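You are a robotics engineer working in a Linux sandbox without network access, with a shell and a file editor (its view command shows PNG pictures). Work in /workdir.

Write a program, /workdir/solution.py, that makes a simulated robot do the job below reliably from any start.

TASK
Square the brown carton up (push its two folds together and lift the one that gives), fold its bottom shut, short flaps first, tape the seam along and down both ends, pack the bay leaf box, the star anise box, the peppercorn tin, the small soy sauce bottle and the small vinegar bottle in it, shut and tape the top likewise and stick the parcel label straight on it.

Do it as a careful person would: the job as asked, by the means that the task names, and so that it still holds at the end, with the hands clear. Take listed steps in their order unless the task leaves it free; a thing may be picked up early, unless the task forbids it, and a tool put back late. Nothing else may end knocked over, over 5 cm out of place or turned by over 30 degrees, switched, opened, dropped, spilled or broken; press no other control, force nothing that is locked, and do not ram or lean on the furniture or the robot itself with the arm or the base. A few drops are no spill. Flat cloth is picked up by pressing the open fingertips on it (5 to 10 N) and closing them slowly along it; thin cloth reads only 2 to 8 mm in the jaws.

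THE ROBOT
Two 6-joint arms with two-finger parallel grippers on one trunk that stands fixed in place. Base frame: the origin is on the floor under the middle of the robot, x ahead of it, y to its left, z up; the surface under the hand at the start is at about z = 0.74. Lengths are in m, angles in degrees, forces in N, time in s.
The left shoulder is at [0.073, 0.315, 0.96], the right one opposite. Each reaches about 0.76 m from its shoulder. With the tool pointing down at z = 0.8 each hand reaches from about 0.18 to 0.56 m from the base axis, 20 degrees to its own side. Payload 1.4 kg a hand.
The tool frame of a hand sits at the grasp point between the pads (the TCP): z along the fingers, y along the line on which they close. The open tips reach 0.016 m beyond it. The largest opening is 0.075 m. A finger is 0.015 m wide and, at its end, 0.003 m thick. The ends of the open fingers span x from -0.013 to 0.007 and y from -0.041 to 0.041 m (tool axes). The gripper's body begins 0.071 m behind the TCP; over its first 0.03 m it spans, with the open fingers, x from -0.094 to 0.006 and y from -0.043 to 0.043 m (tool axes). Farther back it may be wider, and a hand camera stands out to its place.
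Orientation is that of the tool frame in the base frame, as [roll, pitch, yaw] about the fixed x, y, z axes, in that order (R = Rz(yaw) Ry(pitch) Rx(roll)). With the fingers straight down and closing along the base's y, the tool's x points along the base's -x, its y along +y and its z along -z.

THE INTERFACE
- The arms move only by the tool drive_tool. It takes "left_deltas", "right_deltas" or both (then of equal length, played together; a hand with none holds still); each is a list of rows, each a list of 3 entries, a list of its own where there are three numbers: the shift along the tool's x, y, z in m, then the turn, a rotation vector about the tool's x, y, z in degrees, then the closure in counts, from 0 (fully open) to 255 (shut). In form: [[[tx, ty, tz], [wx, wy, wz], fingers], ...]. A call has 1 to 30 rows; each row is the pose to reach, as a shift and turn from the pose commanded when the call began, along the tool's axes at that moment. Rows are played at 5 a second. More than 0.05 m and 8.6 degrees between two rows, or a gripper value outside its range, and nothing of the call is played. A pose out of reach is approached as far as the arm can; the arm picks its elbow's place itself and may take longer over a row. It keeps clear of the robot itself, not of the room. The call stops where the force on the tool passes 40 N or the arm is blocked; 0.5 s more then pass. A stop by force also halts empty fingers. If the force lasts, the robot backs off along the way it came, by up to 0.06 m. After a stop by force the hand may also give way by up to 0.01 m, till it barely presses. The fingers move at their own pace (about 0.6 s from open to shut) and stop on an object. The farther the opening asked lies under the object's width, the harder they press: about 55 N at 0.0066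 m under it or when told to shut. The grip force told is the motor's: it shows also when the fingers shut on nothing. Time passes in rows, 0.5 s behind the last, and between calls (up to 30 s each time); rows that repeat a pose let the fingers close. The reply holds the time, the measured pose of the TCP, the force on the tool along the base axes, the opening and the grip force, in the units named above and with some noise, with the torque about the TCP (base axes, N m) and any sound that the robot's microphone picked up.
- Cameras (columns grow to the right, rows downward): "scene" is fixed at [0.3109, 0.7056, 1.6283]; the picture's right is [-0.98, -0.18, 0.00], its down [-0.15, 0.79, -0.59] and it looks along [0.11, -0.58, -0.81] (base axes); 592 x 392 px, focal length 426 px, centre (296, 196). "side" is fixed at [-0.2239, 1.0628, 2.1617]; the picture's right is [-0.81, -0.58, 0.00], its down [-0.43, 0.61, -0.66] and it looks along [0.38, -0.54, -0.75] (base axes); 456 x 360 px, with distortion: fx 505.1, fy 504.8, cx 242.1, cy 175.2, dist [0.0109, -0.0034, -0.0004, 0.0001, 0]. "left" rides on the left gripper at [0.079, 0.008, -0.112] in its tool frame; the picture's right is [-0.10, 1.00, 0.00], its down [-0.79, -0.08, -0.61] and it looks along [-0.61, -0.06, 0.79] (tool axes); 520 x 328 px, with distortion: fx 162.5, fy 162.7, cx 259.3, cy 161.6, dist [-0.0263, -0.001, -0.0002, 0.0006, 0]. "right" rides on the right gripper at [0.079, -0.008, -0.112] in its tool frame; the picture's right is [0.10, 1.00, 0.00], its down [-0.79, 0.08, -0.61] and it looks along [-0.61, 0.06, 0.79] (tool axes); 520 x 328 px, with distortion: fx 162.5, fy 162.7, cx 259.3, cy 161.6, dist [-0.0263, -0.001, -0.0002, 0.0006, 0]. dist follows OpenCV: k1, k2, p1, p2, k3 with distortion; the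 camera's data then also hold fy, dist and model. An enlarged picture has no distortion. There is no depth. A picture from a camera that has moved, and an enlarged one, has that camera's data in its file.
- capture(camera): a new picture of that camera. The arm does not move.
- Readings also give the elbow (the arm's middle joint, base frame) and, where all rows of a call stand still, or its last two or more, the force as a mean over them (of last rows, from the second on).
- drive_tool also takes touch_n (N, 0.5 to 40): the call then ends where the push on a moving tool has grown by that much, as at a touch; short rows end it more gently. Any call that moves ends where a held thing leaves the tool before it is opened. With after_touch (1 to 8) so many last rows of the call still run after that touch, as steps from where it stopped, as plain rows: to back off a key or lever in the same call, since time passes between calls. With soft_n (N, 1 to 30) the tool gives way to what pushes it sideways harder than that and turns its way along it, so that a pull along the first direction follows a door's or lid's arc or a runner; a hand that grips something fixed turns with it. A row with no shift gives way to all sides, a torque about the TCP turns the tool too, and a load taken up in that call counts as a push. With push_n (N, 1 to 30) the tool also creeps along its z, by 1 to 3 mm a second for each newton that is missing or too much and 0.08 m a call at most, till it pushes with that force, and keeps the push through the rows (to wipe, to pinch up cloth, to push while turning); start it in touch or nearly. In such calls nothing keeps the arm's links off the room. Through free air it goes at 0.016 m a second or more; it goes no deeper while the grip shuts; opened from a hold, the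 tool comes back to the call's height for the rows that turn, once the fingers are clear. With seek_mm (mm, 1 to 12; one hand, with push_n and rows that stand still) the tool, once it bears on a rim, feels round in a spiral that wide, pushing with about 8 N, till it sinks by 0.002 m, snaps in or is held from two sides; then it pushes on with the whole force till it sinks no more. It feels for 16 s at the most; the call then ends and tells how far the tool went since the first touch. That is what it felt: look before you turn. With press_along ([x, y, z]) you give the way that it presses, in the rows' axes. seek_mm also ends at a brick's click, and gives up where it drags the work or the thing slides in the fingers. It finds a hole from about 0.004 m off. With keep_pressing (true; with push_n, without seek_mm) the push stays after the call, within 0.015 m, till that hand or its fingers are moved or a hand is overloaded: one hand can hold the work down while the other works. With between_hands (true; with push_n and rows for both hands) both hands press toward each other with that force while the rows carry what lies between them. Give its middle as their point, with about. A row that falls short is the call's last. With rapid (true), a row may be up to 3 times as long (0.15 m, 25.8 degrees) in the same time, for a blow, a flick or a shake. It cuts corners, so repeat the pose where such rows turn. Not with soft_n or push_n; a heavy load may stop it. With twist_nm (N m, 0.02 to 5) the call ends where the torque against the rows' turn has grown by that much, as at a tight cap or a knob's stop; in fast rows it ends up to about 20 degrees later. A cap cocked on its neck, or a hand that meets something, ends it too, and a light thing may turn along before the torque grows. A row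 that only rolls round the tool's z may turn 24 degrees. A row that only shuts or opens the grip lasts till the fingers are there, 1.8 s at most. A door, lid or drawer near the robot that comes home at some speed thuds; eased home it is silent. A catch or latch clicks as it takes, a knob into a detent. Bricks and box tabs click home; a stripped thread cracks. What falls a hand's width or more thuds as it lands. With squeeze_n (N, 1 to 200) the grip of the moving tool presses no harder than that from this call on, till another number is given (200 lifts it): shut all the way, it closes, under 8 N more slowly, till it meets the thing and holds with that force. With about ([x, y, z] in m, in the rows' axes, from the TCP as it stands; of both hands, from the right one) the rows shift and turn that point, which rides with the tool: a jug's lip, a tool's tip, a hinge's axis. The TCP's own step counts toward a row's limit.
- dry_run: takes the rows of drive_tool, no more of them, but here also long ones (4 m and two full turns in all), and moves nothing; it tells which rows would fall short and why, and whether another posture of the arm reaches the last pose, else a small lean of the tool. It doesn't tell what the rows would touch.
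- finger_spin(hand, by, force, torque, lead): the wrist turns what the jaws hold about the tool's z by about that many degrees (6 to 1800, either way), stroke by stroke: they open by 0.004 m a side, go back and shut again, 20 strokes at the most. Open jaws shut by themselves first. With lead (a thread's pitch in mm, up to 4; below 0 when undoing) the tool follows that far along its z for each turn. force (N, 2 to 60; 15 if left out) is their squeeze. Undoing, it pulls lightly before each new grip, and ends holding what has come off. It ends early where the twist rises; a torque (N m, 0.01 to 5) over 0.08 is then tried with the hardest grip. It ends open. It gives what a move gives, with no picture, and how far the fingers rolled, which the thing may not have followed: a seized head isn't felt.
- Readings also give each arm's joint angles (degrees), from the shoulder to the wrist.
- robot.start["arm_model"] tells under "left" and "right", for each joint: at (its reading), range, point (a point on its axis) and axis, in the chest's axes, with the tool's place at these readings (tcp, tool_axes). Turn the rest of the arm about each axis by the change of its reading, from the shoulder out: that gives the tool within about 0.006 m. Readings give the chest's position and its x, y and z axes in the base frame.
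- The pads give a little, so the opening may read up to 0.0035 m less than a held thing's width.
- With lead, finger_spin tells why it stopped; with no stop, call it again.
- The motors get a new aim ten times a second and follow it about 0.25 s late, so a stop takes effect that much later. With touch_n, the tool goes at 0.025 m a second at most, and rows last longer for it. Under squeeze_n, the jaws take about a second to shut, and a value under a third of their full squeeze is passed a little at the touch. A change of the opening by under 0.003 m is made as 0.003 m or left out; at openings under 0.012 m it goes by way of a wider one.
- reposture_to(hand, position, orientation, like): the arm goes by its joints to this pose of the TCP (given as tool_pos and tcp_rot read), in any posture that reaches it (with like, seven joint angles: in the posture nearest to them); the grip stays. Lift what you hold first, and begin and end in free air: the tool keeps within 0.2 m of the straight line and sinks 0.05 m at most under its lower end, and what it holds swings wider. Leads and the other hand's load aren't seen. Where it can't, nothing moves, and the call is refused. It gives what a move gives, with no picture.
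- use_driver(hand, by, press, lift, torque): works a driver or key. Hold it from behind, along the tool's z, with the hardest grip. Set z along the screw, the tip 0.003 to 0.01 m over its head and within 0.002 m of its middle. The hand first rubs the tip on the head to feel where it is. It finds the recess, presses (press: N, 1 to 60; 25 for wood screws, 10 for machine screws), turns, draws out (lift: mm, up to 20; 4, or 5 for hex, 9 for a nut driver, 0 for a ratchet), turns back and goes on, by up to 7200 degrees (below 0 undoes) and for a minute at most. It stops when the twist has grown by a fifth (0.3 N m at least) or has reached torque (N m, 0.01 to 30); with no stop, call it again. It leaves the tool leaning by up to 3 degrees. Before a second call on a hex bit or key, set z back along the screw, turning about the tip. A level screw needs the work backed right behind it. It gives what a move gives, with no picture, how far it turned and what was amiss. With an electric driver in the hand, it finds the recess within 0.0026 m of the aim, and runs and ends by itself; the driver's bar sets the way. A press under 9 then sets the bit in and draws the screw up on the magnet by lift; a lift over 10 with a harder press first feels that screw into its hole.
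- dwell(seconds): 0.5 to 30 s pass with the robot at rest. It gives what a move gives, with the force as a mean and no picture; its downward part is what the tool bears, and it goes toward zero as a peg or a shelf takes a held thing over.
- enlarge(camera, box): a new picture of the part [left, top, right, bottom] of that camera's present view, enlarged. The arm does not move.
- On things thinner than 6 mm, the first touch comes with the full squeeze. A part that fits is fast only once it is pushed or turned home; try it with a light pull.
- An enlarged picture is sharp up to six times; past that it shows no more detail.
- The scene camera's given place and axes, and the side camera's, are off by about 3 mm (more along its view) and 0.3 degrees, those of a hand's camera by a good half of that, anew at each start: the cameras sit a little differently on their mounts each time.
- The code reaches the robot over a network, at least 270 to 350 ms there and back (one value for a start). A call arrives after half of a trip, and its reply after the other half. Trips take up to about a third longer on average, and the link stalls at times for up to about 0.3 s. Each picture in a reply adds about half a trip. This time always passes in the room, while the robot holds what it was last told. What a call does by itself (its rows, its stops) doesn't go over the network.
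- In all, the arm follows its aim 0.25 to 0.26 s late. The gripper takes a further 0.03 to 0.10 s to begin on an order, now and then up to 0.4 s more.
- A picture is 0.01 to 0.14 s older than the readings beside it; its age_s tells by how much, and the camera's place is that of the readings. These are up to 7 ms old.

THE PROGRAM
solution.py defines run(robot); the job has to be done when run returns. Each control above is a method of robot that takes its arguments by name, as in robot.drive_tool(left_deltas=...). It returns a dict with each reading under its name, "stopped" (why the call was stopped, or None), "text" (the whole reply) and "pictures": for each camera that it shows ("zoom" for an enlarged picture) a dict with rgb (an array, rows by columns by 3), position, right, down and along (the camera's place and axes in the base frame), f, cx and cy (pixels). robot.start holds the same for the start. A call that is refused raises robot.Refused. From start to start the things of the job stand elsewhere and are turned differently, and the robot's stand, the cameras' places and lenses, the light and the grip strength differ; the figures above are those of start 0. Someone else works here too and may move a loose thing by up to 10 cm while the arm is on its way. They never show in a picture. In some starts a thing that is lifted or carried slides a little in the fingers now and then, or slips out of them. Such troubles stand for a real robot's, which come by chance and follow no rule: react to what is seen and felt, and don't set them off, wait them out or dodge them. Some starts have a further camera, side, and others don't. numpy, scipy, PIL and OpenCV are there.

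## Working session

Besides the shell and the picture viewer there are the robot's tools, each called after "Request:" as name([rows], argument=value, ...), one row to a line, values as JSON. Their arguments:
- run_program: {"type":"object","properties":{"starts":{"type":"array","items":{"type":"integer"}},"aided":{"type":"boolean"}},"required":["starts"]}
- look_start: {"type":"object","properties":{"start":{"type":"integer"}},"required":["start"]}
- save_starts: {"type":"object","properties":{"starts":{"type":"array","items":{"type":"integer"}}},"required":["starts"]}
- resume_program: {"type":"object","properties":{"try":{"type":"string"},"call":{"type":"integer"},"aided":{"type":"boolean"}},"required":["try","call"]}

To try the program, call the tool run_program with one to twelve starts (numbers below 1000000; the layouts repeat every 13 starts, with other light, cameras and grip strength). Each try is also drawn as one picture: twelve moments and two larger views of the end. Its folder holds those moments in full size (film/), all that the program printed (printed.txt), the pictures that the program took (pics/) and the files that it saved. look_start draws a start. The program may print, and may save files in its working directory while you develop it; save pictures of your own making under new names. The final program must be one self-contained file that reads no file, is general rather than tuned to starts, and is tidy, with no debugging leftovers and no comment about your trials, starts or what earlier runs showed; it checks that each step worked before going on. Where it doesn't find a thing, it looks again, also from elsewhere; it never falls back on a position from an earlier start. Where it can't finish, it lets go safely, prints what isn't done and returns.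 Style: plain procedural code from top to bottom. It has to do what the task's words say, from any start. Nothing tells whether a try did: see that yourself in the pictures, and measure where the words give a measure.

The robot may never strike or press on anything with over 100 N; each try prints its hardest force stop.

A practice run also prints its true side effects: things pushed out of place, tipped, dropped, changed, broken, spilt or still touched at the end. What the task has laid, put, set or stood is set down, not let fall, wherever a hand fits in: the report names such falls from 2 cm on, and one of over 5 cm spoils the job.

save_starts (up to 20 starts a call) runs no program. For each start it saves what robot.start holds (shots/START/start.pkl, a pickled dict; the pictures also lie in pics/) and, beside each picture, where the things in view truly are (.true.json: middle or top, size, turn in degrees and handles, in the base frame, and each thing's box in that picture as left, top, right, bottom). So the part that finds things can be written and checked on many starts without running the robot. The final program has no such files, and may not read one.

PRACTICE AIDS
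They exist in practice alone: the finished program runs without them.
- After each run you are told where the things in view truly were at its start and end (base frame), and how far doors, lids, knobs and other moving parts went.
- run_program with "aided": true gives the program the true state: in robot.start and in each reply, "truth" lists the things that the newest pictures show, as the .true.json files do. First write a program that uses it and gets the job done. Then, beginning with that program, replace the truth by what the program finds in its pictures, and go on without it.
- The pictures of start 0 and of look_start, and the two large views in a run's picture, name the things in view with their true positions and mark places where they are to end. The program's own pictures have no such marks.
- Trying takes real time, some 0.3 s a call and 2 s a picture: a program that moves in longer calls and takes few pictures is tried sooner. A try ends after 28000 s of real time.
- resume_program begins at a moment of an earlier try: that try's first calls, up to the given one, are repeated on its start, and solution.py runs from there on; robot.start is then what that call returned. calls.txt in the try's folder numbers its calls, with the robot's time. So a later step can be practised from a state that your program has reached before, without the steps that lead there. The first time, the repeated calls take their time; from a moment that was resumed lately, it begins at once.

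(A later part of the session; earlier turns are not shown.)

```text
truly, parts that move: brown carton back bottom flap turns from 90 (shut) to 0 (open) degrees: 0 at the start, 0 to 0.1 on the way, 0.1 at the end; brown carton right bottom flap turns from 90 (shut) to 0 (open) degrees: -0 at the start, -0 to -0 on the way, 0 at the end; brown carton front bottom flap turns from 90 (shut) to 0 (open) degrees: 0 at the start, 0 to 0.9 on the way, 0.9 at the end; brown carton left bottom flap turns from 90 (shut) to 0 (open) degrees: 0 at the start, 0 to 0 on the way, 0 at the end; brown carton back wall turns from 90 (shut) to 0 (open) degrees: 178 at the start, 45 to 178 on the way, 92.9 at the end; brown carton left wall turns from 90 (shut) to 0 (open) degrees: 2 at the start, 2 to 135 on the way, 89 at the end; brown carton back top flap turns from 90 (shut) to 0 (open) degrees: 0 at the start, 0 to 0.1 on the way, 0 at the end; brown carton right wall turns from 90 (shut) to 0 (open) degrees: 2 at the start, 2 to 135 on the way, 87.1 at the end
Traceback (most recent call last):
  File "solution.py", line 2869, in run
    go("right", moved(told("right"), 0.085 * UP) if trials else told("right"), at(0.085 + low, way[0][1], lean, dyaw), step=0.015)
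    ~~^^^^^^^^^^^^^^^^^^^^^^^^^^^^^^^^^^^^^^^^^^^^^^^^^^^^^^^^^^^^^^^^^^^^^^^^^^^^^^^^^^^^^^^^^^^^^^^^^^^^^^^^^^^^^^^^^^^^^^^^^^^^
  File "solution.py", line 422, in go
    play({hand: route(hand, goals, step, turn)})
    ~~~~^^^^^^^^^^^^^^^^^^^^^^^^^^^^^^^^^^^^^^^^
  File "solution.py", line 408, in play
    raise Trouble(f"the arm {S['reply']['stopped']}")
<run_path>.Trouble: the arm stopped in row 8 (right hand): the held thing left the tool; the commanded pose is now the measured one

start 1014: the program ran to its end; ended at 563 s after 255 calls; force stops 0; side effects: none; picture: runs/117_start1014/film.png
truly, at the start (base frame, m): brown carton middle [0.419, 0.047, 0.742], turned -91.0 degrees; bay leaf box middle [0.67, 0.404, 0.76], turned 139.0 degrees; brown carton inside top [0.375, 0.048, 0.818], turned -91.0 degrees; star anise box middle [0.585, 0.306, 0.764], turned 139.0 degrees; peppercorn tin middle [0.497, 0.33, 0.772], turned 139.0 degrees; small soy sauce bottle middle [0.633, 0.49, 0.784], turned 139.0 degrees; small vinegar bottle middle [0.564, 0.41, 0.784], turned 139.0 degrees; parcel label middle [0.461, -0.459, 0.815], turned -94.0 degrees; label feeder middle [0.487, -0.461, 0.777], turned -94.0 degrees; red tape gun middle [0.469, -0.287, 0.769], turned -4.0 degrees; brown carton right bottom flap middle [0.33, -0.136, 0.744], turned to -0.0 degrees (shut 90.0, open 0.0); brown carton right wall middle [0.415, -0.138, 0.744], turned to 2.0 degrees (shut 90.0, open 0.0); brown carton back bottom flap middle [0.327, -0.101, 0.751], turned to 0.0 degrees (shut 90.0, open 0.0); brown carton back wall middle [0.416, -0.103, 0.751], turned to 178.0 degrees (shut 90.0, open 0.0); brown carton back top flap middle [0.504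, -0.105, 0.751], turned to 0.0 degrees (shut 90.0, open 0.0)
truly, at the end (base frame, m): brown carton middle [0.422, 0.007, 0.742], turned -89.0 degrees; bay leaf box middle [0.67, 0.404, 0.76], turned 139.0 degrees; brown carton inside top [0.377, 0.006, 0.818], turned -89.0 degrees; star anise box middle [0.585, 0.306, 0.764], turned 139.0 degrees; peppercorn tin middle [0.497, 0.33, 0.772], turned 139.0 degrees; small soy sauce bottle middle [0.633, 0.49, 0.784], turned 139.0 degrees; small vinegar bottle middle [0.564, 0.41, 0.784], turned 139.0 degrees; parcel label middle [0.41, -0.016, 0.897], turned -88.0 degrees; brown carton right bottom flap middle [0.339, -0.117, 0.818], turned to -0.1 degrees (shut 90.0, open 0.0); brown carton left bottom flap middle [0.335, 0.107, 0.818], turned to 0.0 degrees (shut 90.0, open 0.0); brown carton left wall middle [0.42, 0.108, 0.818], turned to 82.2 degrees (shut 90.0, open 0.0); brown carton right wall middle [0.424, -0.115, 0.818], turned to 82.2 degrees (shut 90.0, open 0.0); label feeder middle [0.487, -0.461, 0.777], turned -94.0 degrees; brown carton back bottom flap middle [0.334, -0.015, 0.893], turned to 1.2 degrees (shut 90.0, open 0.0); red tape gun middle [0.328, -0.6, 0.769], turned 20.0 degrees; brown carton left top flap middle [0.505, 0.11, 0.818], turned to 0.0 degrees (shut 90.0, open 0.0)
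truly, parts that move: brown carton right bottom flap turns from 90 (shut) to 0 (open) degrees: -0 at the start, -0.1 to -0 on the way, -0.1 at the end; brown carton right wall turns from 90 (shut) to 0 (open) degrees: 2 at the start, 2 to 135 on the way, 82.2 at the end; brown carton back bottom flap turns from 90 (shut) to 0 (open) degrees: 0 at the start, 0 to 1.2 on the way, 1.2 at the end; brown carton back wall turns from 90 (shut) to 0 (open) degrees: 178 at the start, 45 to 178 on the way, 97.8 at the end; brown carton back top flap turns from 90 (shut) to 0 (open) degrees: 0 at the start, 0 to 0.1 on the way, 0.1 at the end; brown carton left bottom flap turns from 90 (shut) to 0 (open) degrees: 0 at the start, 0 to 0 on the way, 0 at the end; brown carton left wall turns from 90 (shut) to 0 (open) degrees: 2 at the start, 2 to 135 on the way, 82.2 at the end; brown carton left top flap turns from 90 (shut) to 0 (open) degrees: 0 at the start, 0 to 0 on the way, 0 at the end

start 1015: the program ran to its end; ended at 544 s after 223 calls; force stops 0; side effects: none; picture: runs/117_start1015/film.png
truly, at the start (base frame, m): bay leaf box middle [0.564, 0.352, 0.76], turned 41.0 degrees; brown carton inside top [0.47, 0.102, 0.818], turned -90.0 degrees; star anise box middle [0.479, 0.451, 0.764], turned 41.0 degrees; peppercorn tin middle [0.515, 0.535, 0.772], turned 41.0 degrees; small soy sauce bottle middle [0.653, 0.377, 0.784], turned 41.0 degrees; small vinegar bottle middle [0.585, 0.456, 0.784], turned 41.0 degrees; parcel label middle [0.494, -0.41, 0.815], turned -90.0 degrees; brown carton back bottom flap middle [0.425, -0.048, 0.751], turned to 0.0 degrees (shut 90.0, open 0.0); brown carton front bottom flap middle [0.426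, 0.102, 0.742], turned to 0.0 degrees (shut 90.0, open 0.0); brown carton left bottom flap middle [0.43, 0.137, 0.748], turned to 0.0 degrees (shut 90.0, open 0.0); brown carton back wall middle [0.514, -0.048, 0.751], turned to 178.0 degrees (shut 90.0, open 0.0); red tape gun middle [0.462, -0.25, 0.769], turned 9.0 degrees; brown carton left wall middle [0.515, 0.137, 0.748], turned to 2.0 degrees (shut 90.0, open 0.0); brown carton back top flap middle [0.603, -0.049, 0.751], turned to 0.0 degrees (shut 90.0, open 0.0); brown carton front top flap middle [0.604, 0.101, 0.742], turned to 0.0 degrees (shut 90.0, open 0.0); goods tray middle [0.553, 0.429, 0.746], turned 41.0 degrees
truly, at the end (base frame, m): brown carton middle [0.441, -0.032, 0.742], turned -98.0 degrees; bay leaf box middle [0.564, 0.352, 0.76], turned 41.0 degrees; brown carton inside top [0.397, -0.025, 0.818], turned -98.0 degrees; star anise box middle [0.479, 0.451, 0.764], turned 41.0 degrees; peppercorn tin middle [0.515, 0.535, 0.772], turned 41.0 degrees; small soy sauce bottle middle [0.653, 0.377, 0.784], turned 41.0 degrees; small vinegar bottle middle [0.585, 0.456, 0.784], turned 41.0 degrees; parcel label middle [0.502, -0.059, 0.889], turned -95.0 degrees; brown carton right bottom flap middle [0.338, -0.154, 0.814], turned to 0.0 degrees (shut 90.0, open 0.0); brown carton right wall middle [0.422, -0.166, 0.814], turned to 71.5 degrees (shut 90.0, open 0.0); brown carton back bottom flap middle [0.346, -0.066, 0.888], turned to 0.0 degrees (shut 90.0, open 0.0); brown carton back wall middle [0.434, -0.079, 0.888], turned to 108.5 degrees (shut 90.0, open 0.0); red tape gun middle [0.33, -0.544, 0.769], turned 20.0 degrees; brown carton right top flap middle [0.506, -0.178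, 0.814], turned to 0.0 degrees (shut 90.0, open 0.0); brown carton left bottom flap middle [0.369, 0.067, 0.815], turned to 0.0 degrees (shut 90.0, open 0.0); label feeder middle [0.52, -0.41, 0.777], turned -90.0 degrees
truly, parts that move: brown carton back bottom flap turns from 90 (shut) to 0 (open) degrees: 0 at the start, 0 to 0 on the way, 0 at the end; brown carton front bottom flap turns from 90 (shut) to 0 (open) degrees: 0 at the start, 0 to 1.2 on the way, 1.2 at the end; brown carton left bottom flap turns from 90 (shut) to 0 (open) degrees: 0 at the start, 0 to 0 on the way, 0 at the end; brown carton back wall turns from 90 (shut) to 0 (open) degrees: 178 at the start, 47.3 to 178 on the way, 108.5 at the end; brown carton left wall turns from 90 (shut) to 0 (open) degrees: 2 at the start, 2 to 132.7 on the way, 71.5 at the end; brown carton back top flap turns from 90 (shut) to 0 (open) degrees: 0 at the start, 0 to 9.7 on the way, 2 at the end; brown carton front top flap turns from 90 (shut) to 0 (open) degrees: 0 at the start, 0 to 1.2 on the way, 1.2 at the end; brown carton left top flap turns from 90 (shut) to 0 (open) degrees: 0 at the start, 0 to 0 on the way, -0 at the end

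start 1018: the program ran to its end; ended at 529 s after 212 calls; force stops 0; side effects: none; picture: runs/117_start1018/film.png
truly, at the start (base frame, m): brown carton middle [0.389, 0.051, 0.742], turned -87.0 degrees; bay leaf box middle [0.619, 0.267, 0.76], turned 63.0 degrees; brown carton inside top [0.345, 0.049, 0.818], turned -87.0 degrees; star anise box middle [0.503, 0.326, 0.764], turned 63.0 degrees; peppercorn tin middle [0.505, 0.417, 0.772], turned 63.0 degrees; small soy sauce bottle middle [0.693, 0.324, 0.784], turned 63.0 degrees; small vinegar bottle middle [0.599, 0.371, 0.784], turned 63.0 degrees; parcel label middle [0.423, -0.459, 0.815], turned -91.0 degrees; brown carton back bottom flap middle [0.308, -0.103, 0.751], turned to 0.0 degrees (shut 90.0, open 0.0); brown carton front bottom flap middle [0.3, 0.046, 0.742], turned to 0.0 degrees (shut 90.0, open 0.0); brown carton left bottom flap middle [0.303, 0.082, 0.748], turned to 0.0 degrees (shut 90.0, open 0.0); brown carton back wall middle [0.396, -0.099, 0.751], turned to 178.0 degrees (shut 90.0, open 0.0); brown carton left wall middle [0.388, 0.086, 0.748], turned to 2.0 degrees (shut 90.0, open 0.0); brown carton back top flap middle [0.485, -0.095, 0.751], turned to 0.0 degrees (shut 90.0, open 0.0); brown carton front top flap middle [0.478, 0.055, 0.742], turned to 0.0 degrees (shut 90.0, open 0.0); brown carton left top flap middle [0.472, 0.09, 0.748], turned to 0.0 degrees (shut 90.0, open 0.0)
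truly, at the end (base frame, m): brown carton middle [0.396, 0.045, 0.742], turned -88.0 degrees; bay leaf box middle [0.619, 0.267, 0.76], turned 63.0 degrees; brown carton inside top [0.351, 0.043, 0.818], turned -88.0 degrees; star anise box middle [0.503, 0.326, 0.764], turned 63.0 degrees; peppercorn tin middle [0.505, 0.417, 0.772], turned 63.0 degrees; small soy sauce bottle middle [0.693, 0.324, 0.784], turned 63.0 degrees; small vinegar bottle middle [0.599, 0.371, 0.784], turned 63.0 degrees; parcel label middle [0.391, 0.014, 0.895], turned -86.0 degrees; brown carton left bottom flap middle [0.307, 0.139, 0.818], turned to -0.0 degrees (shut 90.0, open 0.0); brown carton left wall middle [0.392, 0.143, 0.818], turned to 79.6 degrees (shut 90.0, open 0.0); brown carton right bottom flap middle [0.317, -0.084, 0.817], turned to 0.0 degrees (shut 90.0, open 0.0); label feeder middle [0.449, -0.46, 0.777], turned -91.0 degrees; brown carton left top flap middle [0.477, 0.147, 0.818], turned to -0.0 degrees (shut 90.0, open 0.0); brown carton right wall middle [0.401, -0.08, 0.817], turned to 79.6 degrees (shut 90.0, open 0.0); brown carton back bottom flap middle [0.308, 0.014, 0.892], turned to 0.9 degrees (shut 90.0, open 0.0); red tape gun middle [0.286, -0.576, 0.769], turned 10.0 degrees
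truly, parts that move: brown carton back bottom flap turns from 90 (shut) to 0 (open) degrees: 0 at the start, 0 to 0.9 on the way, 0.9 at the end; brown carton front bottom flap turns from 90 (shut) to 0 (open) degrees: 0 at the start, 0 to 2 on the way, 1.3 at the end; brown carton left bottom flap turns from 90 (shut) to 0 (open) degrees: 0 at the start, 0 to 0 on the way, -0 at the end; brown carton back wall turns from 90 (shut) to 0 (open) degrees: 178 at the start, 45 to 178 on the way, 100.4 at the end; brown carton left wall turns from 90 (shut) to 0 (open) degrees: 2 at the start, 2 to 135 on the way, 79.6 at the end; brown carton back top flap turns from 90 (shut) to 0 (open) degrees: 0 at the start, 0 to 0 on the way, 0 at the end; brown carton front top flap turns from 90 (shut) to 0 (open) degrees: 0 at the start, 0 to 0 on the way, 0 at the end; brown carton left top flap turns from 90 (shut) to 0 (open) degrees: 0 at the start, 0 to 0 on the way, -0 at the end

start 1017: the program crashed; ended at 444 s after 175 calls; force stops 0; side effects: padala label is still touched; picture: runs/117_start1017/film.png
truly, at the start (base frame, m): brown carton middle [0.41, 0.2, 0.742], turned -90.0 degrees; bay leaf box middle [0.612, 0.527, 0.76], turned 118.0 degrees; brown carton inside top [0.365, 0.2, 0.818], turned -90.0 degrees; star anise box middle [0.497, 0.467, 0.764], turned 118.0 degrees; peppercorn tin middle [0.423, 0.521, 0.772], turned 118.0 degrees; small soy sauce bottle middle [0.608, 0.62, 0.784], turned 118.0 degrees; small vinegar bottle middle [0.515, 0.571, 0.784], turned 118.0 degrees; parcel label middle [0.444, -0.31, 0.815], turned -90.0 degrees; brown carton back bottom flap middle [0.321, 0.05, 0.751], turned to 0.0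 degrees (shut 90.0, open 0.0); brown carton back wall middle [0.41, 0.05, 0.751], turned to 178.0 degrees (shut 90.0, open 0.0); brown carton front bottom flap middle [0.321, 0.2, 0.742], turned to 0.0 degrees (shut 90.0, open 0.0); brown carton left bottom flap middle [0.325, 0.235, 0.748], turned to 0.0 degrees (shut 90.0, open 0.0); brown carton back top flap middle [0.499, 0.05, 0.751], turned to 0.0 degrees (shut 90.0, open 0.0); brown carton left wall middle [0.41, 0.235, 0.748], turned to 2.0 degrees (shut 90.0, open 0.0); red tape gun middle [0.43, -0.16, 0.769], turned 0.0 degrees; brown carton front top flap middle [0.499, 0.2, 0.742], turned to 0.0 degrees (shut 90.0, open 0.0)
truly, at the end (base frame, m): brown carton middle [0.322, 0.106, 0.742], turned -34.0 degrees; bay leaf box middle [0.612, 0.527, 0.76], turned 118.0 degrees; brown carton inside top [0.296, 0.069, 0.818], turned -34.0 degrees; star anise box middle [0.497, 0.467, 0.764], turned 118.0 degrees; peppercorn tin middle [0.423, 0.521, 0.772], turned 118.0 degrees; small soy sauce bottle middle [0.608, 0.62, 0.784], turned 118.0 degrees; small vinegar bottle middle [0.515, 0.571, 0.784], turned 118.0 degrees; parcel label middle [0.366, 0.12, 0.932], turned -39.0 degrees; brown carton back wall middle [0.326, 0.103, 0.895], turned to 92.2 degrees (shut 90.0, open 0.0); brown carton back top flap middle [0.376, 0.176, 0.895], turned to 0.0 degrees (shut 90.0, open 0.0); brown carton back bottom flap middle [0.276, 0.029, 0.895], turned to 0.0 degrees (shut 90.0, open 0.0); brown carton right top flap middle [0.464, 0.112, 0.818], turned to 0.0 degrees (shut 90.0, open 0.0); brown carton right wall middle [0.416, 0.041, 0.819], turned to 87.8 degrees (shut 90.0, open 0.0); brown carton right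 bottom flap middle [0.369, -0.029, 0.818], turned to 0.0 degrees (shut 90.0, open 0.0); brown carton left wall middle [0.231, 0.167, 0.819], turned to 87.8 degrees (shut 90.0, open 0.0); brown carton left bottom flap middle [0.184, 0.097, 0.819], turned to 0.2 degrees (shut 90.0, open 0.0)
truly, parts that move: brown carton back bottom flap turns from 90 (shut) to 0 (open) degrees: 0 at the start, 0 to 0 on the way, 0 at the end; brown carton back wall turns from 90 (shut) to 0 (open) degrees: 178 at the start, 45 to 178 on the way, 92.2 at the end; brown carton front bottom flap turns from 90 (shut) to 0 (open) degrees: 0 at the start, 0 to 0.8 on the way, 0.8 at the end; brown carton left bottom flap turns from 90 (shut) to 0 (open) degrees: 0 at the start, 0 to 0.2 on the way, 0.2 at the end; brown carton back top flap turns from 90 (shut) to 0 (open) degrees: 0 at the start, 0 to 0 on the way, 0 at the end; brown carton left wall turns from 90 (shut) to 0 (open) degrees: 2 at the start, 2 to 135 on the way, 87.8 at the end; brown carton front top flap turns from 90 (shut) to 0 (open) degrees: 0 at the start, 0 to 0 on the way, 0 at the end; brown carton left top flap turns from 90 (shut) to 0 (open) degrees: 0 at the start, 0 to 0 on the way, -0 at the end
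Traceback (most recent call last):
  File "solution.py", line 2869, in run
    go("right", moved(told("right"), 0.085 * UP) if trials else told("right"), at(0.085 + low, way[0][1], lean, dyaw), step=0.015)
    ~~^^^^^^^^^^^^^^^^^^^^^^^^^^^^^^^^^^^^^^^^^^^^^^^^^^^^^^^^^^^^^^^^^^^^^^^^^^^^^^^^^^^^^^^^^^^^^^^^^^^^^^^^^^^^^^^^^^^^^^^^^^^^
  File "solution.py", line 422, in go
    play({hand: route(hand, goals, step, turn)})
    ~~~~^^^^^^^^^^^^^^^^^^^^^^^^^^^^^^^^^^^^^^^^
  File "solution.py", line 408, in play
    raise Trouble(f"the arm {S['reply']['stopped']}")
<run_path>.Trouble: the arm stopped in row 8 (right hand): the held thing left the tool; the commanded pose is now the measured one
```

```bash
cd /workdir; for f in runs/117_*/log.txt; do echo $f; grep "TRIAL\|label grip\|surface\|top view\|FAILED" $f | cut -c1-170; done
```

```text
runs/117_start1011/log.txt
surface [393 -98 897] -2 shear 3 dz 7
label grip [-15 -1 40 180] 0.66
top view 0.24 16
TRIAL drag26/4 true [8 4 3] -0.4 5 [76 114 0] [-7 13] | est [10 3] -0.0 0.92 tip [-4 -45 7]
TRIAL drag20/10 true [6 4 3] 0.6 6 [76 114 0] [-7 13] | est [7 4] 1.0 0.92 tip [-4 -45 8]
TRIAL drag26/9 true [6 4 3] -0.4 6 [76 114 0] [-7 14] | est [7 3] 0.2 0.92 tip [-5 -45 8]
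TRIAL drag26/9+6 true [5 4 3] 5.6 6 [76 114 0] [-7 14] | est [7 4] 6.6 0.9 tip [0 -45 9]
TRIAL drag26/9-6 true [6 4 4] -6.4 6 [76 114 0] [-7 15] | est [7 3] -5.6 0.93 tip [-9 -45 9]
TRIAL plain26/4 true [6 3 3] -0.4 5 [76 114 0] [-7 12] | est [9 3] 0.5 0.93 tip [-3 -45 7]
TRIAL plain26/9 true [4 3 3] -0.4 6 [76 114 0] [-8 14] | est [6 2] 0.4 0.91 tip [-5 -46 9]
TRIAL drag26/6 true [7 5 2] -0.4 5 [76 114 0] [-8 13] | est [9 5] 0.8 0.91 tip [-4 -44 7]
TRIAL hover true [9 4 2] -0.4 5 [76 114 0] [-8 12] | est [14 4] 1.4 0.65 tip [-2 -45 7]
TRIAL pressed true [10 3 2] -0.4 4 [76 114 0] [-8 12] | est [15 3] 1.8 0.56 tip [-1 -46 7]
TRIAL free true [12 0 -8] -0.4 0 [76 114 0] [-8 -7] | est [15 3] -2.0 0.91 tip [234 -104 84]
runs/117_start1012/log.txt
surface [445 74 897] -1 shear 4 dz 6
label grip [30 1 40 180] 0.74
top view 0.73 19
TRIAL drag26/4 true [0 10 2] -3.3 0 [76 114 0] [-6 10] | est [0 13] -4.5 0.95 tip [8 -44 8]
runs/117_start1013/log.txt
surface [474 -47 897] -13 shear 2 dz 7
label grip [45 1 40 180] 0.71
top view -0.02 19
TRIAL drag26/4 true [-1 6 2] -3.2 0 [76 114 0] [-7 12] | est [3 8] -1.9 0.95 tip [14 -43 6]
TRIAL drag20/10 true [0 2 1] -2.2 0 [76 114 0] [-7 9] | est [3 4] -1.6 0.95 tip [16 -47 5]
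TRIAL drag26/9 true [-1 6 3] -3.2 0 [76 114 0] [-7 13] | est [3 8] -2.0 0.95 tip [14 -46 9]
runs/117_start1014/log.txt
surface [402 -6 897] 1 shear 3 dz 1
label grip [30 1 32 180] 0.71
top view 0.74 17
TRIAL drag26/4 true [-5 2 14] -0.3 20 [76 114 0] [0 28] | est [4 10] -0.7 0.82 tip [9 -42 14]
TRIAL drag20/10 true [-5 -1 8] 1.7 8 [76 114 0] [-1 18] | est [0 1] 1.3 0.82 tip [10 -45 13]
TRIAL drag26/9 true [-4 1 11] 0.7 9 [76 114 0] [0 22] | est [1 5] -0.2 0.82 tip [10 -43 16]
TRIAL drag26/9+6 true [-5 0 11] 6.7 10 [76 114 0] [-1 22] | est [1 3] 7.5 0.8 tip [14 -41 15]
TRIAL drag26/9-6 true [-5 -2 11] -3.3 9 [76 114 0] [-1 22] | est [1 1] -4.4 0.83 tip [5 -44 15]
TRIAL plain26/4 true [-11 -4 10] 3.7 8 [76 114 0] [-1 20] | est [-6 -2] 3.3 0.77 tip [6 -43 14]
TRIAL plain26/9 true [-9 -4 10] 3.7 10 [76 114 0] [-1 22] | est [-4 -2] 3.6 0.79 tip [8 -44 15]
TRIAL drag26/6 true [-5 -1 10] 1.7 9 [76 114 0] [-1 20] | est [1 3] 0.1 0.81 tip [9 -43 13]
TRIAL hover true [-5 -1 10] 1.7 9 [76 114 0] [-1 20] | est [2 3] 10.3 0.63 tip [9 -43 13]
TRIAL pressed true [-3 -2 9] 0.7 6 [76 114 0] [-1 19] | est [3 -41] 7.5 0.64 tip [11 -43 12]
TRIAL free true [5 -3 -1] 0.7 0 [76 114 0] [-2 0] | est [3 -3] 0.5 0.89 tip [321 -131 86]
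runs/117_start1015/log.txt
surface [498 -24 897] -2 shear -1 dz 3
label grip [45 1 32 180] 0.75
top view -0.07 20
TRIAL drag26/4 true [0 2 8] -1.1 16 [76 114 0] [-2 19] | est [9 10] -1.4 0.84 tip [15 -43 9]
TRIAL drag20/10 true [-1 -1 6] 0.9 6 [76 114 0] [-3 15] | est [6 4] 2.5 0.86 tip [15 -45 9]
TRIAL drag26/9 true [2 0 7] -2.1 0 [76 114 0] [-3 16] | est [7 5] -2.0 0.88 tip [15 -44 10]
TRIAL drag26/9+6 true [3 0 5] 3.9 1 [76 114 0] [-5 15] | est [8 5] 5.4 0.87 tip [21 -42 8]
TRIAL drag26/9-6 true [1 1 7] -8.1 1 [76 114 0] [-3 17] | est [6 6] -8.7 0.9 tip [10 -47 9]
TRIAL plain26/4 true [0 -17 20] -1.1 103 [76 114 0] [-3 43] | est [14 -34] 2.2 0.54 tip [15 -41 36]
TRIAL plain26/9 true [-2 -39 9] -1.1 170 [76 114 0] [-3 21] | est [-6 -64] -10.6 0.61 tip [15 -46 14]
TRIAL drag26/6 true [1 5 6] -2.1 0 [76 114 0] [-3 15] | est [5 10] -3.1 0.88 tip [15 -42 8]
TRIAL hover true [0 4 6] -2.1 0 [76 114 0] [-3 16] | est [3 8] -2.0 0.79 tip [15 -42 8]
TRIAL pressed true [3 6 0] -3.1 11 [76 114 0] [-17 16] | est [25 -36] 35.3 0.48 tip [17 -40 8]
TRIAL free true [38 -6 -11] -3.1 2 [76 114 0] [-13 -9] | est [31 -12] -4.5 0.94 tip [310 -209 83]
runs/117_start1016/log.txt
surface [494 -57 897] 2 shear 2 dz 5
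label grip [45 1 32 180] 0.75
top view -1.1 37
TRIAL drag26/4 true [4 9 4] -4.7 4 [76 114 0] [-5 13] | est [8 8] -4.0 0.96 tip [16 -43 6]
TRIAL drag20/10 true [1 4 5] -0.7 12 [76 114 0] [-5 15] | est [6 4] -1.8 0.94 tip [16 -45 9]
TRIAL drag26/9 true [2 5 7] -2.7 11 [76 114 0] [-5 18] | est [7 5] -2.5 0.92 tip [16 -43 10]
TRIAL drag26/9+6 true [2 1 5] 1.3 1 [76 114 0] [-5 15] | est [6 0] 2.7 0.96 tip [21 -44 7]
TRIAL drag26/9-6 true [-1 -4 5] -8.7 0 [76 114 0] [-5 15] | est [2 -5] -8.3 0.96 tip [10 -48 6]
TRIAL plain26/4 true [-4 -6 4] -2.7 0 [76 114 0] [-6 14] | est [-2 -6] -2.5 0.96 tip [15 -48 5]
TRIAL plain26/9 true [-3 -7 6] -2.7 3 [76 114 0] [-6 17] | est [-1 -6] -2.6 0.97 tip [16 -48 8]
TRIAL drag26/6 true [0 -1 3] -2.7 0 [76 114 0] [-7 13] | est [2 -1] -2.3 0.96 tip [17 -44 4]
TRIAL hover true [0 -1 3] -2.7 0 [76 114 0] [-7 13] | est [-4 -4] -1.5 0.88 tip [16 -45 5]
TRIAL pressed true [2 1 3] -3.7 1 [76 114 0] [-8 13] | est [-14 -17] -7.6 0.46 tip [18 -43 4]
TRIAL free true [6 -5 -7] -3.7 0 [76 114 0] [-8 -6] | est [-1 -11] -3.3 0.92 tip [265 -223 81]
runs/117_start1017/log.txt
surface [407 111 897] 7 shear 0 dz -1
label grip [30 1 32 180] 0.79
top view 0.75 19
TRIAL drag26/4 true [-3 12 9] -6.5 0 [76 114 0] [1 16] | est [5 14] -5.0 0.96 tip [8 -43 13]
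runs/117_start1018/log.txt
surface [381 28 897] 3 shear 3 dz 1
label grip [30 1 32 180] 0.72
top view 0.73 17
TRIAL drag26/4 true [2 8 16] 1.2 23 [76 114 0] [0 32] | est [8 9] 0.5 0.83 tip [9 -41 14]
TRIAL drag20/10 true [4 7 9] 2.2 9 [76 114 0] [-1 19] | est [6 5] 1.9 0.84 tip [11 -43 13]
TRIAL drag26/9 true [2 8 11] 2.2 10 [76 114 0] [0 22] | est [5 5] 0.8 0.83 tip [9 -43 16]
TRIAL drag26/9+6 true [2 7 11] 8.2 10 [76 114 0] [0 22] | est [4 5] 6.6 0.81 tip [14 -42 15]
TRIAL drag26/9-6 true [2 6 11] -3.8 10 [76 114 0] [0 22] | est [5 4] -4.7 0.84 tip [3 -44 15]
TRIAL plain26/4 true [-3 4 10] 3.2 9 [76 114 0] [-1 21] | est [0 1] 3.0 0.83 tip [7 -44 14]
TRIAL plain26/9 true [-1 4 10] 3.2 10 [76 114 0] [-1 22] | est [2 1] 2.9 0.82 tip [9 -45 15]
TRIAL drag26/6 true [3 9 10] 2.2 10 [76 114 0] [-1 20] | est [5 6] 1.4 0.83 tip [10 -42 14]
TRIAL hover true [3 8 10] 2.2 9 [76 114 0] [-1 20] | est [5 6] 3.5 0.71 tip [10 -43 14]
TRIAL pressed true [4 8 9] 1.2 9 [76 114 0] [-2 20] | est [10 -35] 16.1 0.57 tip [10 -43 13]
TRIAL free true [15 6 -3] 1.2 0 [76 114 0] [-3 -2] | est [14 5] 0.6 0.93 tip [353 -118 88]
runs/117_start1019/log.txt
surface [369 -108 897] -4 shear 2 dz 3
label grip [-15 -1 40 180] 0.68
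top view 0.16 15
TRIAL drag26/4 true [14 0 17] -1.8 27 [76 114 0] [0 35] | est [16 5] 1.7 0.69 tip [-3 -44 11]
TRIAL drag20/10 true [13 2 7] -1.8 3 [76 114 0] [-1 14] | est [15 2] -1.9 0.96 tip [-2 -46 12]
TRIAL drag26/9 true [12 5 6] -1.8 4 [76 114 0] [-3 16] | est [13 4] -2.8 0.97 tip [-4 -44 12]
TRIAL drag26/9+6 true [10 5 5] 4.2 4 [76 114 0] [-5 16] | est [12 6] 4.0 0.96 tip [0 -44 12]
TRIAL drag26/9-6 true [11 5 5] -7.8 5 [76 114 0] [-5 15] | est [12 4] -8.0 0.97 tip [-10 -43 11]
TRIAL plain26/4 true [11 5 2] -1.8 4 [76 114 0] [-8 12] | est [13 4] -3.0 0.96 tip [-3 -44 9]
TRIAL plain26/9 true [9 2 3] -1.8 5 [76 114 0] [-8 14] | est [11 1] -2.5 0.96 tip [-4 -46 10]
TRIAL drag26/6 true [10 5 3] -1.8 5 [76 114 0] [-8 14] | est [12 4] -1.6 0.97 tip [-6 -44 9]
TRIAL hover true [13 4 3] -2.8 4 [76 114 0] [-7 13] | est [11 3] -2.2 0.9 tip [-2 -45 10]
TRIAL pressed true [13 2 -9] -2.8 20 [76 114 0] [-30 12] | est [8 -1] 15.3 0.41 tip [-1 -45 9]
TRIAL free true [18 1 -7] -1.8 2 [76 114 0] [-9 -5] | est [9 -5] -2.8 0.94 tip [228 -71 89]
runs/117_start1020/log.txt
surface [395 -108 897] 3 shear 3 dz 3
label grip [-30 -1 40 180] 0.56
top view -0.43 17
TRIAL drag26/4 true [3 2 10] 5.8 16 [76 114 0] [-1 21] | est [3 8] 0.9 0.79 tip [-10 -44 12]
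TRIAL drag20/10 true [0 1 7] 5.8 11 [76 114 0] [-3 18] | est [1 2] 1.6 0.84 tip [-10 -47 11]
TRIAL drag26/9 true [2 3 8] 4.8 15 [76 114 0] [-4 21] | est [1 6] 0.1 0.82 tip [-9 -45 12]
TRIAL drag26/9+6 true [0 2 7] 10.8 14 [76 114 0] [-5 20] | est [0 3] 6.4 0.82 tip [-5 -46 11]
TRIAL drag26/9-6 true [-1 3 4] -1.2 13 [76 114 0] [-9 16] | est [1 2] -2.3 0.83 tip [-14 -45 8]
TRIAL plain26/4 true [-4 1 3] 4.8 14 [76 114 0] [-9 16] | est [-3 -1] 2.8 0.8 tip [-9 -47 7]
TRIAL plain26/9 true [-5 1 4] 4.8 14 [76 114 0] [-10 18] | est [-5 0] 2.0 0.81 tip [-10 -47 9]
TRIAL drag26/6 true [-5 2 1] 6.8 15 [76 114 0] [-12 15] | est [-5 0] 4.2 0.79 tip [-10 -47 5]
TRIAL hover true [-5 2 1] 6.8 15 [76 114 0] [-12 14] | est [1 1] 6.6 0.53 tip [-10 -47 5]
TRIAL pressed true [-5 2 1] 6.8 15 [76 114 0] [-12 14] | est [-5 3] 7.2 0.41 tip [-10 -47 5]
TRIAL free true [-7 -1 -13] 9.8 0 [76 114 0] [-14 -13] | est [-46 -19] 11.5 0.8 tip [215 -126 87]
```

```bash
cd /workdir && cat new/n_label.py && cat x/lab2.py
```

```text
# ---------------------------------------------------------------- the label

LABEL_BALLS = np.array([[x, y, -0.02 - y / 3, 0.02] for x in (-0.025, 0.025) for y in (-0.03, 0, 0.03)])
DABS = np.array([tip_at(NONE, leaning(way, tilt, roll)) for way in (0, 90, 180, 270) for tilt in (10, 20, 30) for roll in ((90, -90) if way % 180 else (0, 180))])
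PRESSES = np.array([tip_at(0.03 * Y, leaning(way, tilt, roll)) for way in range(0, 360, 45) for tilt in (22, 38) for roll in range(0, 360, 90)])


def label_spot(turn):
    """The label's place in the carton's frame: in the middle of the near flap, along the seam."""
    return placed(-0.034, 0, TOP, turn)


def label_grip(skew, flip, tilt):
    """The tool's pose, in the label's frame, for pinching its free end."""
    return tip_at([0.025 * sin(skew), -0.045 - 0.004 * sin(skew) ** 2, 0], leaning(90 + skew, 90 - tilt, 90 * flip))


def label_options():
    """Ways to pinch the label on its feeder and to lay it, as (skew, flip, tilt, turn), with the room for each pinch."""
    options = np.array(list(itertools.product(range(-90, 91, 15), (1, -1), (8, 16, 24, 32, 40), (0, 180))))
    T = S["things"]["label"] @ np.array([label_grip(*option[:3]) for option in options])
    return options, np.min([ease("right", one, room("label"), (), 0.03) for one in (T, backed(T, 0.05), moved(T, 0.06 * UP))], 0)


def laying(option, height=0.0):
    """The tool's pose over the carton; a pinch that is both skewed and tilted turns the label in the jaws, which is made up for."""
    skew, flip, tilt, turn = option
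    twist = math.degrees(0.3 * (1 - cos(tilt)) * sin(2 * skew))
    return moved(label_spot(turn - twist) @ label_grip(skew, flip, 26), (height + 0.004) * UP)


def drawn_out(T, out, up):
    return moved(T, up * UP - out * unit(T[:3, 2] * (X + Y)))


def laying_ways(options):
    """The tool's poses, in the carton's frame, for laying the label, for coming to it and for leaving it."""
    return [np.array([drawn_out(laying(option), out, up) for option in options]) for out, up in ((0, 0), (0, 0.07), (0.04, 0.04))]


def holding(B, option):
    """The left hand's pose, in the carton's frame, for holding the label down while the right hand lets it go, and the room it has."""
    poses = label_spot(option[3]) @ PRESSES
    score = press_room(B, poses, room("carton"), np.vstack([outline("right", B @ T[0]) for T in laying_ways([option])]))
    return poses[score.argmax()], score.max()


def dab_room(L):
    """The room that each hand has for each way of dabbing all over a label at L."""
    corners = [L @ pose([x, y, z]) @ DABS for x in (-0.026, 0.026) for y in (-0.05, 0.05) for z in (0, 0.05)]
    return np.array([np.min([ease(hand, T, room("carton")) for T in corners], 0) for hand in HANDS])


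def label_flaws(options):
    return np.abs(options[:, 0]) / 500 + np.maximum(options[:, 2] - 20, 0) / 100


def sliding(B, then):
    return [B @ pose(WAIST)] + line(B @ pose(WAIST), then @ pose(WAIST), 0.02, 5.0)


def labelling_place(B, nip_choice):
    """A place off the gun's home where the right hand can lay the label on the carton."""
    options, score = label_options()
    score = np.minimum(score, 0.7) - label_flaws(options)
    options = np.unique(options[score > score.max() - 0.1] * [1, 1, 0, 1], axis=0)
    ways = laying_ways(options)
    needs = [("right", T, 0.012, None) for T in ways]
    needs += [(hand, pose(WAIST + 0.035 * SIDE[hand] * X) @ nip_choice[hand][0], WIDE, None) for hand in HANDS]

    def further(then):
        laid = np.min([ease("right", then @ T, room("carton"), (), 0.012) for T in ways], 0)
        laid = max(min(laid[k], holding(then, options[k])[1]) for k in np.argsort(-laid)[:3])
        tighter = [score.max() for hand, score in nip_scores(nip_choice, sliding(B, then)).items() if score.max() < nip_choice[hand][2].max() - 0.03]
        return min(*tighter, dab_room(then @ label_spot(0)).max(), laid, 0.75) - np.dot(apart(B, then), [0.25, 0.0008])

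    return best_place(needs, ON_BOTTOM, np.arange(0, 141, 10), further, 0.025, avoid=[block(S["gun's home"], [-0.19, -0.08, -0.03], [0.16, 0.07, 0.1])])[0]


def shift_carton():
    then = S["things"]["carton"] = carry(WAIST, labelling_place, sliding)
    rest(*HANDS)
    find_carton()
    log("  shifted", truth_line("shifted"))  #dbg
    if not close(S["things"]["carton"], then, 0.03, 15):
        raise Trouble("the carton has not come along")


def label_on(T, least):
    """The label's pose if the half away from its free end lies flat near the pose T and shows that clearly, else None."""
    found, score = find(glance(T[:3, 3], 0.12), HALF_LABEL_PROBES, T[2, 3], T[:2, 3] - 0.04, T[:2, 3] + 0.04, yaw_of(T) + np.arange(-24, 25, 6), 0.008)
    log("  label on", mm((inv(T) @ found)[:2, 3]), round(yaw_of(inv(T) @ found), 1), round(score, 2), true_miss("label", found))  #dbg
    return found if score > least and close(found, T, 0.045, 30) else None


def label_option():
    """The best way to pinch the label and to lay it on the carton where that stands."""
    B, (options, score) = S["things"]["carton"], label_options()
    for T in laying_ways(options):
        score = np.minimum(score, ease("right", B @ T, room("carton"), (), 0.012))
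    few = np.argsort(label_flaws(options) - np.minimum(score, 0.7))[:12]
    options, score = options[few], np.minimum(score[few], [holding(B, option)[1] for option in options[few]])
    k = (np.minimum(score, 0.7) - label_flaws(options)).argmax()
    log("  label grip", options[k], score[k].round(2))  #dbg
    return options[k]


def take_label():
    """Pinches the label's free end and peels it off the feeder; returns how it is pinched."""
    S["things"].setdefault("label", S["things"]["feeder"])
    for _ in range(5):
        option = label_option()
        grip = label_grip(*option[:3])
        travel("right", backed(S["things"]["label"] @ grip, 0.055), room(), 0.03)
        stayed = look_again("label", ["right"])
        L = S["things"]["feeder"] = S["things"]["label"]
        if not stayed:
            continue
        go("right", backed(L @ grip, 0.035), step=0.012)
        settle("right", backed(L @ grip, 0.035), 3)
        go("right", told("right") @ pose([0, 0, 0.035]), step=0.01)
        settle("right", L @ grip, 3)
        jaws("right", 0.0, squeeze_n=40)
        go("right", *[moved(told("right"), up * UP - back * L[:3, 1]) for up, back in ((0.02, 0.008), (0.09, 0.02))], step=0.008)
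        S["load"]["right"] = carried(inv(grip), LABEL_BALLS)
        travel("right", S["things"]["carton"] @ laying(option, 0.085), room("label"))
        if label_on(L, 0.6) is None:
            S["things"].pop("label")
            return option
        S["load"]["right"] = None
    raise Trouble("the label could not be taken")


def lay_label(option):
    """Lowers the label on its spot and shifts it there until it lies straight; the left hand holds it down while the right one lets go."""
    if not find_carton(()):
        travel("right", S["things"]["carton"] @ laying(option, 0.085), room())
    B = aimed = S["things"]["carton"]
    for height in (0.085, 0.06, 0.04, 0.025, 0.012, 0.004, 0.0):
        servo({"right": effort(B @ laying(option, height))})
    spot = S["label spot"] = label_spot(option[3])
    S["load"]["right"], hold = None, holding(B, option)[0]
    travel("left", moved(B @ hold, 0.05 * UP), room(), 0.0)
    shot("laid", "left")  #dbg
    for _ in range(2):
        lies = label_on(B @ spot, 0.8)
        if lies is None or close(lies, B @ spot, 0.016, 5):
            break
        aimed = B @ spot @ inv(lies) @ aimed
        for height in (0.015, 0.015, 0.004, 0.0):
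            servo({"right": effort(aimed @ laying(option, height))})
        with contextlib.suppress(Trouble):
            find_carton(())
        B = S["things"]["carton"]
    press_down(B @ hold, 9)
    jaws("right", 0.012)
    go("right", drawn_out(told("right"), 0.028, 0), drawn_out(told("right"), 0.04, 0.04), step=0.006)
    shot("let go", "left")  #dbg
    go("left", here("left"), moved(here("left"), 0.05 * UP), step=0.015)


def put_label():
    if "label spot" not in S:
        lay_label(take_label())


def press_label():
    """Presses the label on with the fingertips, from its middle outward; rubbing would drag the carton."""
    L = S["things"]["carton"] @ S["label spot"]
    score = dab_room(L)
    h, k = np.unravel_index(score.argmax(), score.shape)
    hand, dab = HANDS[h], DABS[k]
    log("  dab", hand, k, score[h, k].round(2))  #dbg
    rest(OTHER[hand])
    travel(hand, L @ pose(0.045 * UP) @ dab, room(), 0.0)
    for x in (0, 0.026, -0.026):
        for y in (0, 0.016, 0.033, 0.049, -0.016, -0.033, -0.049):
            over, down = L @ pose([x, y, 0.01]) @ dab, L @ pose([x, y, 0]) @ dab
            servo({hand: effort(over)}, 0.02)
            play({hand: [moved(T, S["trim"][hand]) for T in [down] + [pushing(hand, down, -7 * UP)] * 3 + [over]]})
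    go(hand, moved(told(hand), 0.04 * UP))
    rest(hand)
    find_carton()
    lies = label_on(S["things"]["carton"] @ S["label spot"], 0.4)
    shot("labelled", "scene", radius=0.14)  #dbg
    if lies is None or apart(lies, S["things"]["carton"] @ S["label spot"])[1] > 8:
        raise Trouble("the label does not lie straight on the carton")



PLAIN = [(h, 0) for h in (0.085, 0.06, 0.04, 0.025, 0.012, 0.004, 0.0)]
DRAG = [(0.085, 0.05), (0.06, 0.044), (0.04, 0.031), (0.025, 0.023), (0.012, 0.018), (0.004, 0.012), (0, 0.006), (0, 0)]
def top_view(L, keep_off):
    R = np.array([leaning(way, tilt, 0) for way in range(0, 360, 15) for tilt in (-10, -17, -24)])
    T = pose(apply(L, [0, 0.02, 0.21]) - R @ LENS, R)
    score = ease("left", T, room(), keep_off); log("  top view", score.max().round(2), score.argmax())
    return T[score.argmax()]
def run(robot):
    global find_carton, known_blocks
    begin(robot); skip(0)
    for n in (0, 1, 2):
        if not attempt(*STEPS[n]): return
    rest(*HANDS); find_carton()
    real, shear = S["things"]["carton"], S["shear"]; yaw = math.degrees(math.atan2(-real[1, 2], -real[0, 2]))
    real_blocks = carton_blocks(real, OPEN, OPEN); old_blocks = known_blocks
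    L = placed(real[0, 3] - 0.012, real[1, 3] - 0.02, TABLE + 2 * ON_SIDE - 0.15 * (1 - cos(shear)), yaw - 90)
    known_blocks = lambda *but: old_blocks(*but) + ([] if "carton" in but else real_blocks)
    find_carton = lambda *a: True
    B = S["things"]["carton"] = L @ inv(label_spot(180)); S["upper"], S["lower"] = dict(SHUT), dict(SHUT)
    T = B @ holding(B, (0, 1, 24, 180))[0]; press_down(T, 4); dz = tip_of("left")[2] - L[2, 3]
    log("  surface", mm(L[:3, 3]), round(yaw), "shear", round(shear), "dz", mm(dz))
    go("left", here("left"), moved(here("left"), 0.05 * UP)); rest("left")
    B = S["things"]["carton"] = moved(B, dz * UP)
    option = take_label(); skew, flip, tilt, turn = option
    L = B @ label_spot(turn); S["load"]["right"] = None
    def at(height, ahead, lean, dyaw):
        twist = math.degrees(0.3 * (1 - cos(tilt)) * sin(2 * skew))
        return moved(L @ placed(0, ahead, 0, dyaw - twist) @ label_grip(skew, flip, lean), height * UP)
    travel("left", top_view(L, np.vstack([outline("right", at(h, a, 26, 0)) for h, a in ((0.085, 0.05), (0, 0), (0.085, 0))])), room(), 0.0)
    trials = []
    def note_trial(tag):
        pictures = glance(L[:3, 3], 0.12, ["left"]); t = D["recent"].get("parcel label")
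        found, score = find(pictures, HALF_LABEL_PROBES, L[2, 3], L[:2, 3] - 0.04, L[:2, 3] + 0.04, yaw_of(L) + np.arange(-24, 25, 6), 0.008)
        true = (mm(apply(inv(L), np.array(t["centre"]) + D["shift"])), wrap(t["yaw"] - yaw_of(L)).round(1) if hasattr(wrap(t["yaw"] - yaw_of(L)), "round") else round(wrap(t["yaw"] - yaw_of(L)), 1), t.get("tilt"), mm(np.array(t["size"])), mm(np.array(t["foot_top_z"]) - L[2, 3]) if "foot_top_z" in t else "") if t else ()
        log("TRIAL", tag, "true", *true, "| est", mm((inv(L) @ found)[:2, 3]), round(yaw_of(inv(L) @ found), 1), round(score, 2), "tip", mm(apply(inv(L), tip_of("right"))))
        trials.append(dict(tag=tag, L=L, option=option, truth=t, shift=D["shift"], pictures=[{k: v for k, v in p.items() if k != "colours"} for p in pictures], right=here("right")))
        keep(tag, pictures[-1]["rgb"]); pickle.dump(trials, open("trials.pkl", "wb"))
    for tag, way, lean, low, dyaw in (("drag26/4", DRAG, 26, 0.004, 0), ("drag20/10", DRAG, 20, 0.011, 0), ("drag26/9", DRAG, 26, 0.009, 0), ("drag26/9+6", DRAG, 26, 0.009, 6),
                                      ("drag26/9-6", DRAG, 26, 0.009, -6), ("plain26/4", PLAIN, 26, 0.004, 0), ("plain26/9", PLAIN, 26, 0.009, 0), ("drag26/6", DRAG, 26, 0.006, 0)):
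        go("right", moved(told("right"), 0.085 * UP) if trials else told("right"), at(0.085 + low, way[0][1], lean, dyaw), step=0.015)
        for height, ahead in way:
            servo({"right": effort(at(height + low, ahead, lean, dyaw))})
        note_trial(tag)
    hold_at = holding(B, option)[0]
    travel("left", moved(B @ hold_at, 0.05 * UP), room(), 0.0); note_trial("hover")
    press_down(B @ hold_at, 9); note_trial("pressed")
    jaws("right", 0.012)
    go("right", drawn_out(told("right"), 0.028, 0), drawn_out(told("right"), 0.04, 0.04), step=0.006)
    go("left", here("left"), moved(here("left"), 0.05 * UP), step=0.015); rest(*HANDS); note_trial("free")
```

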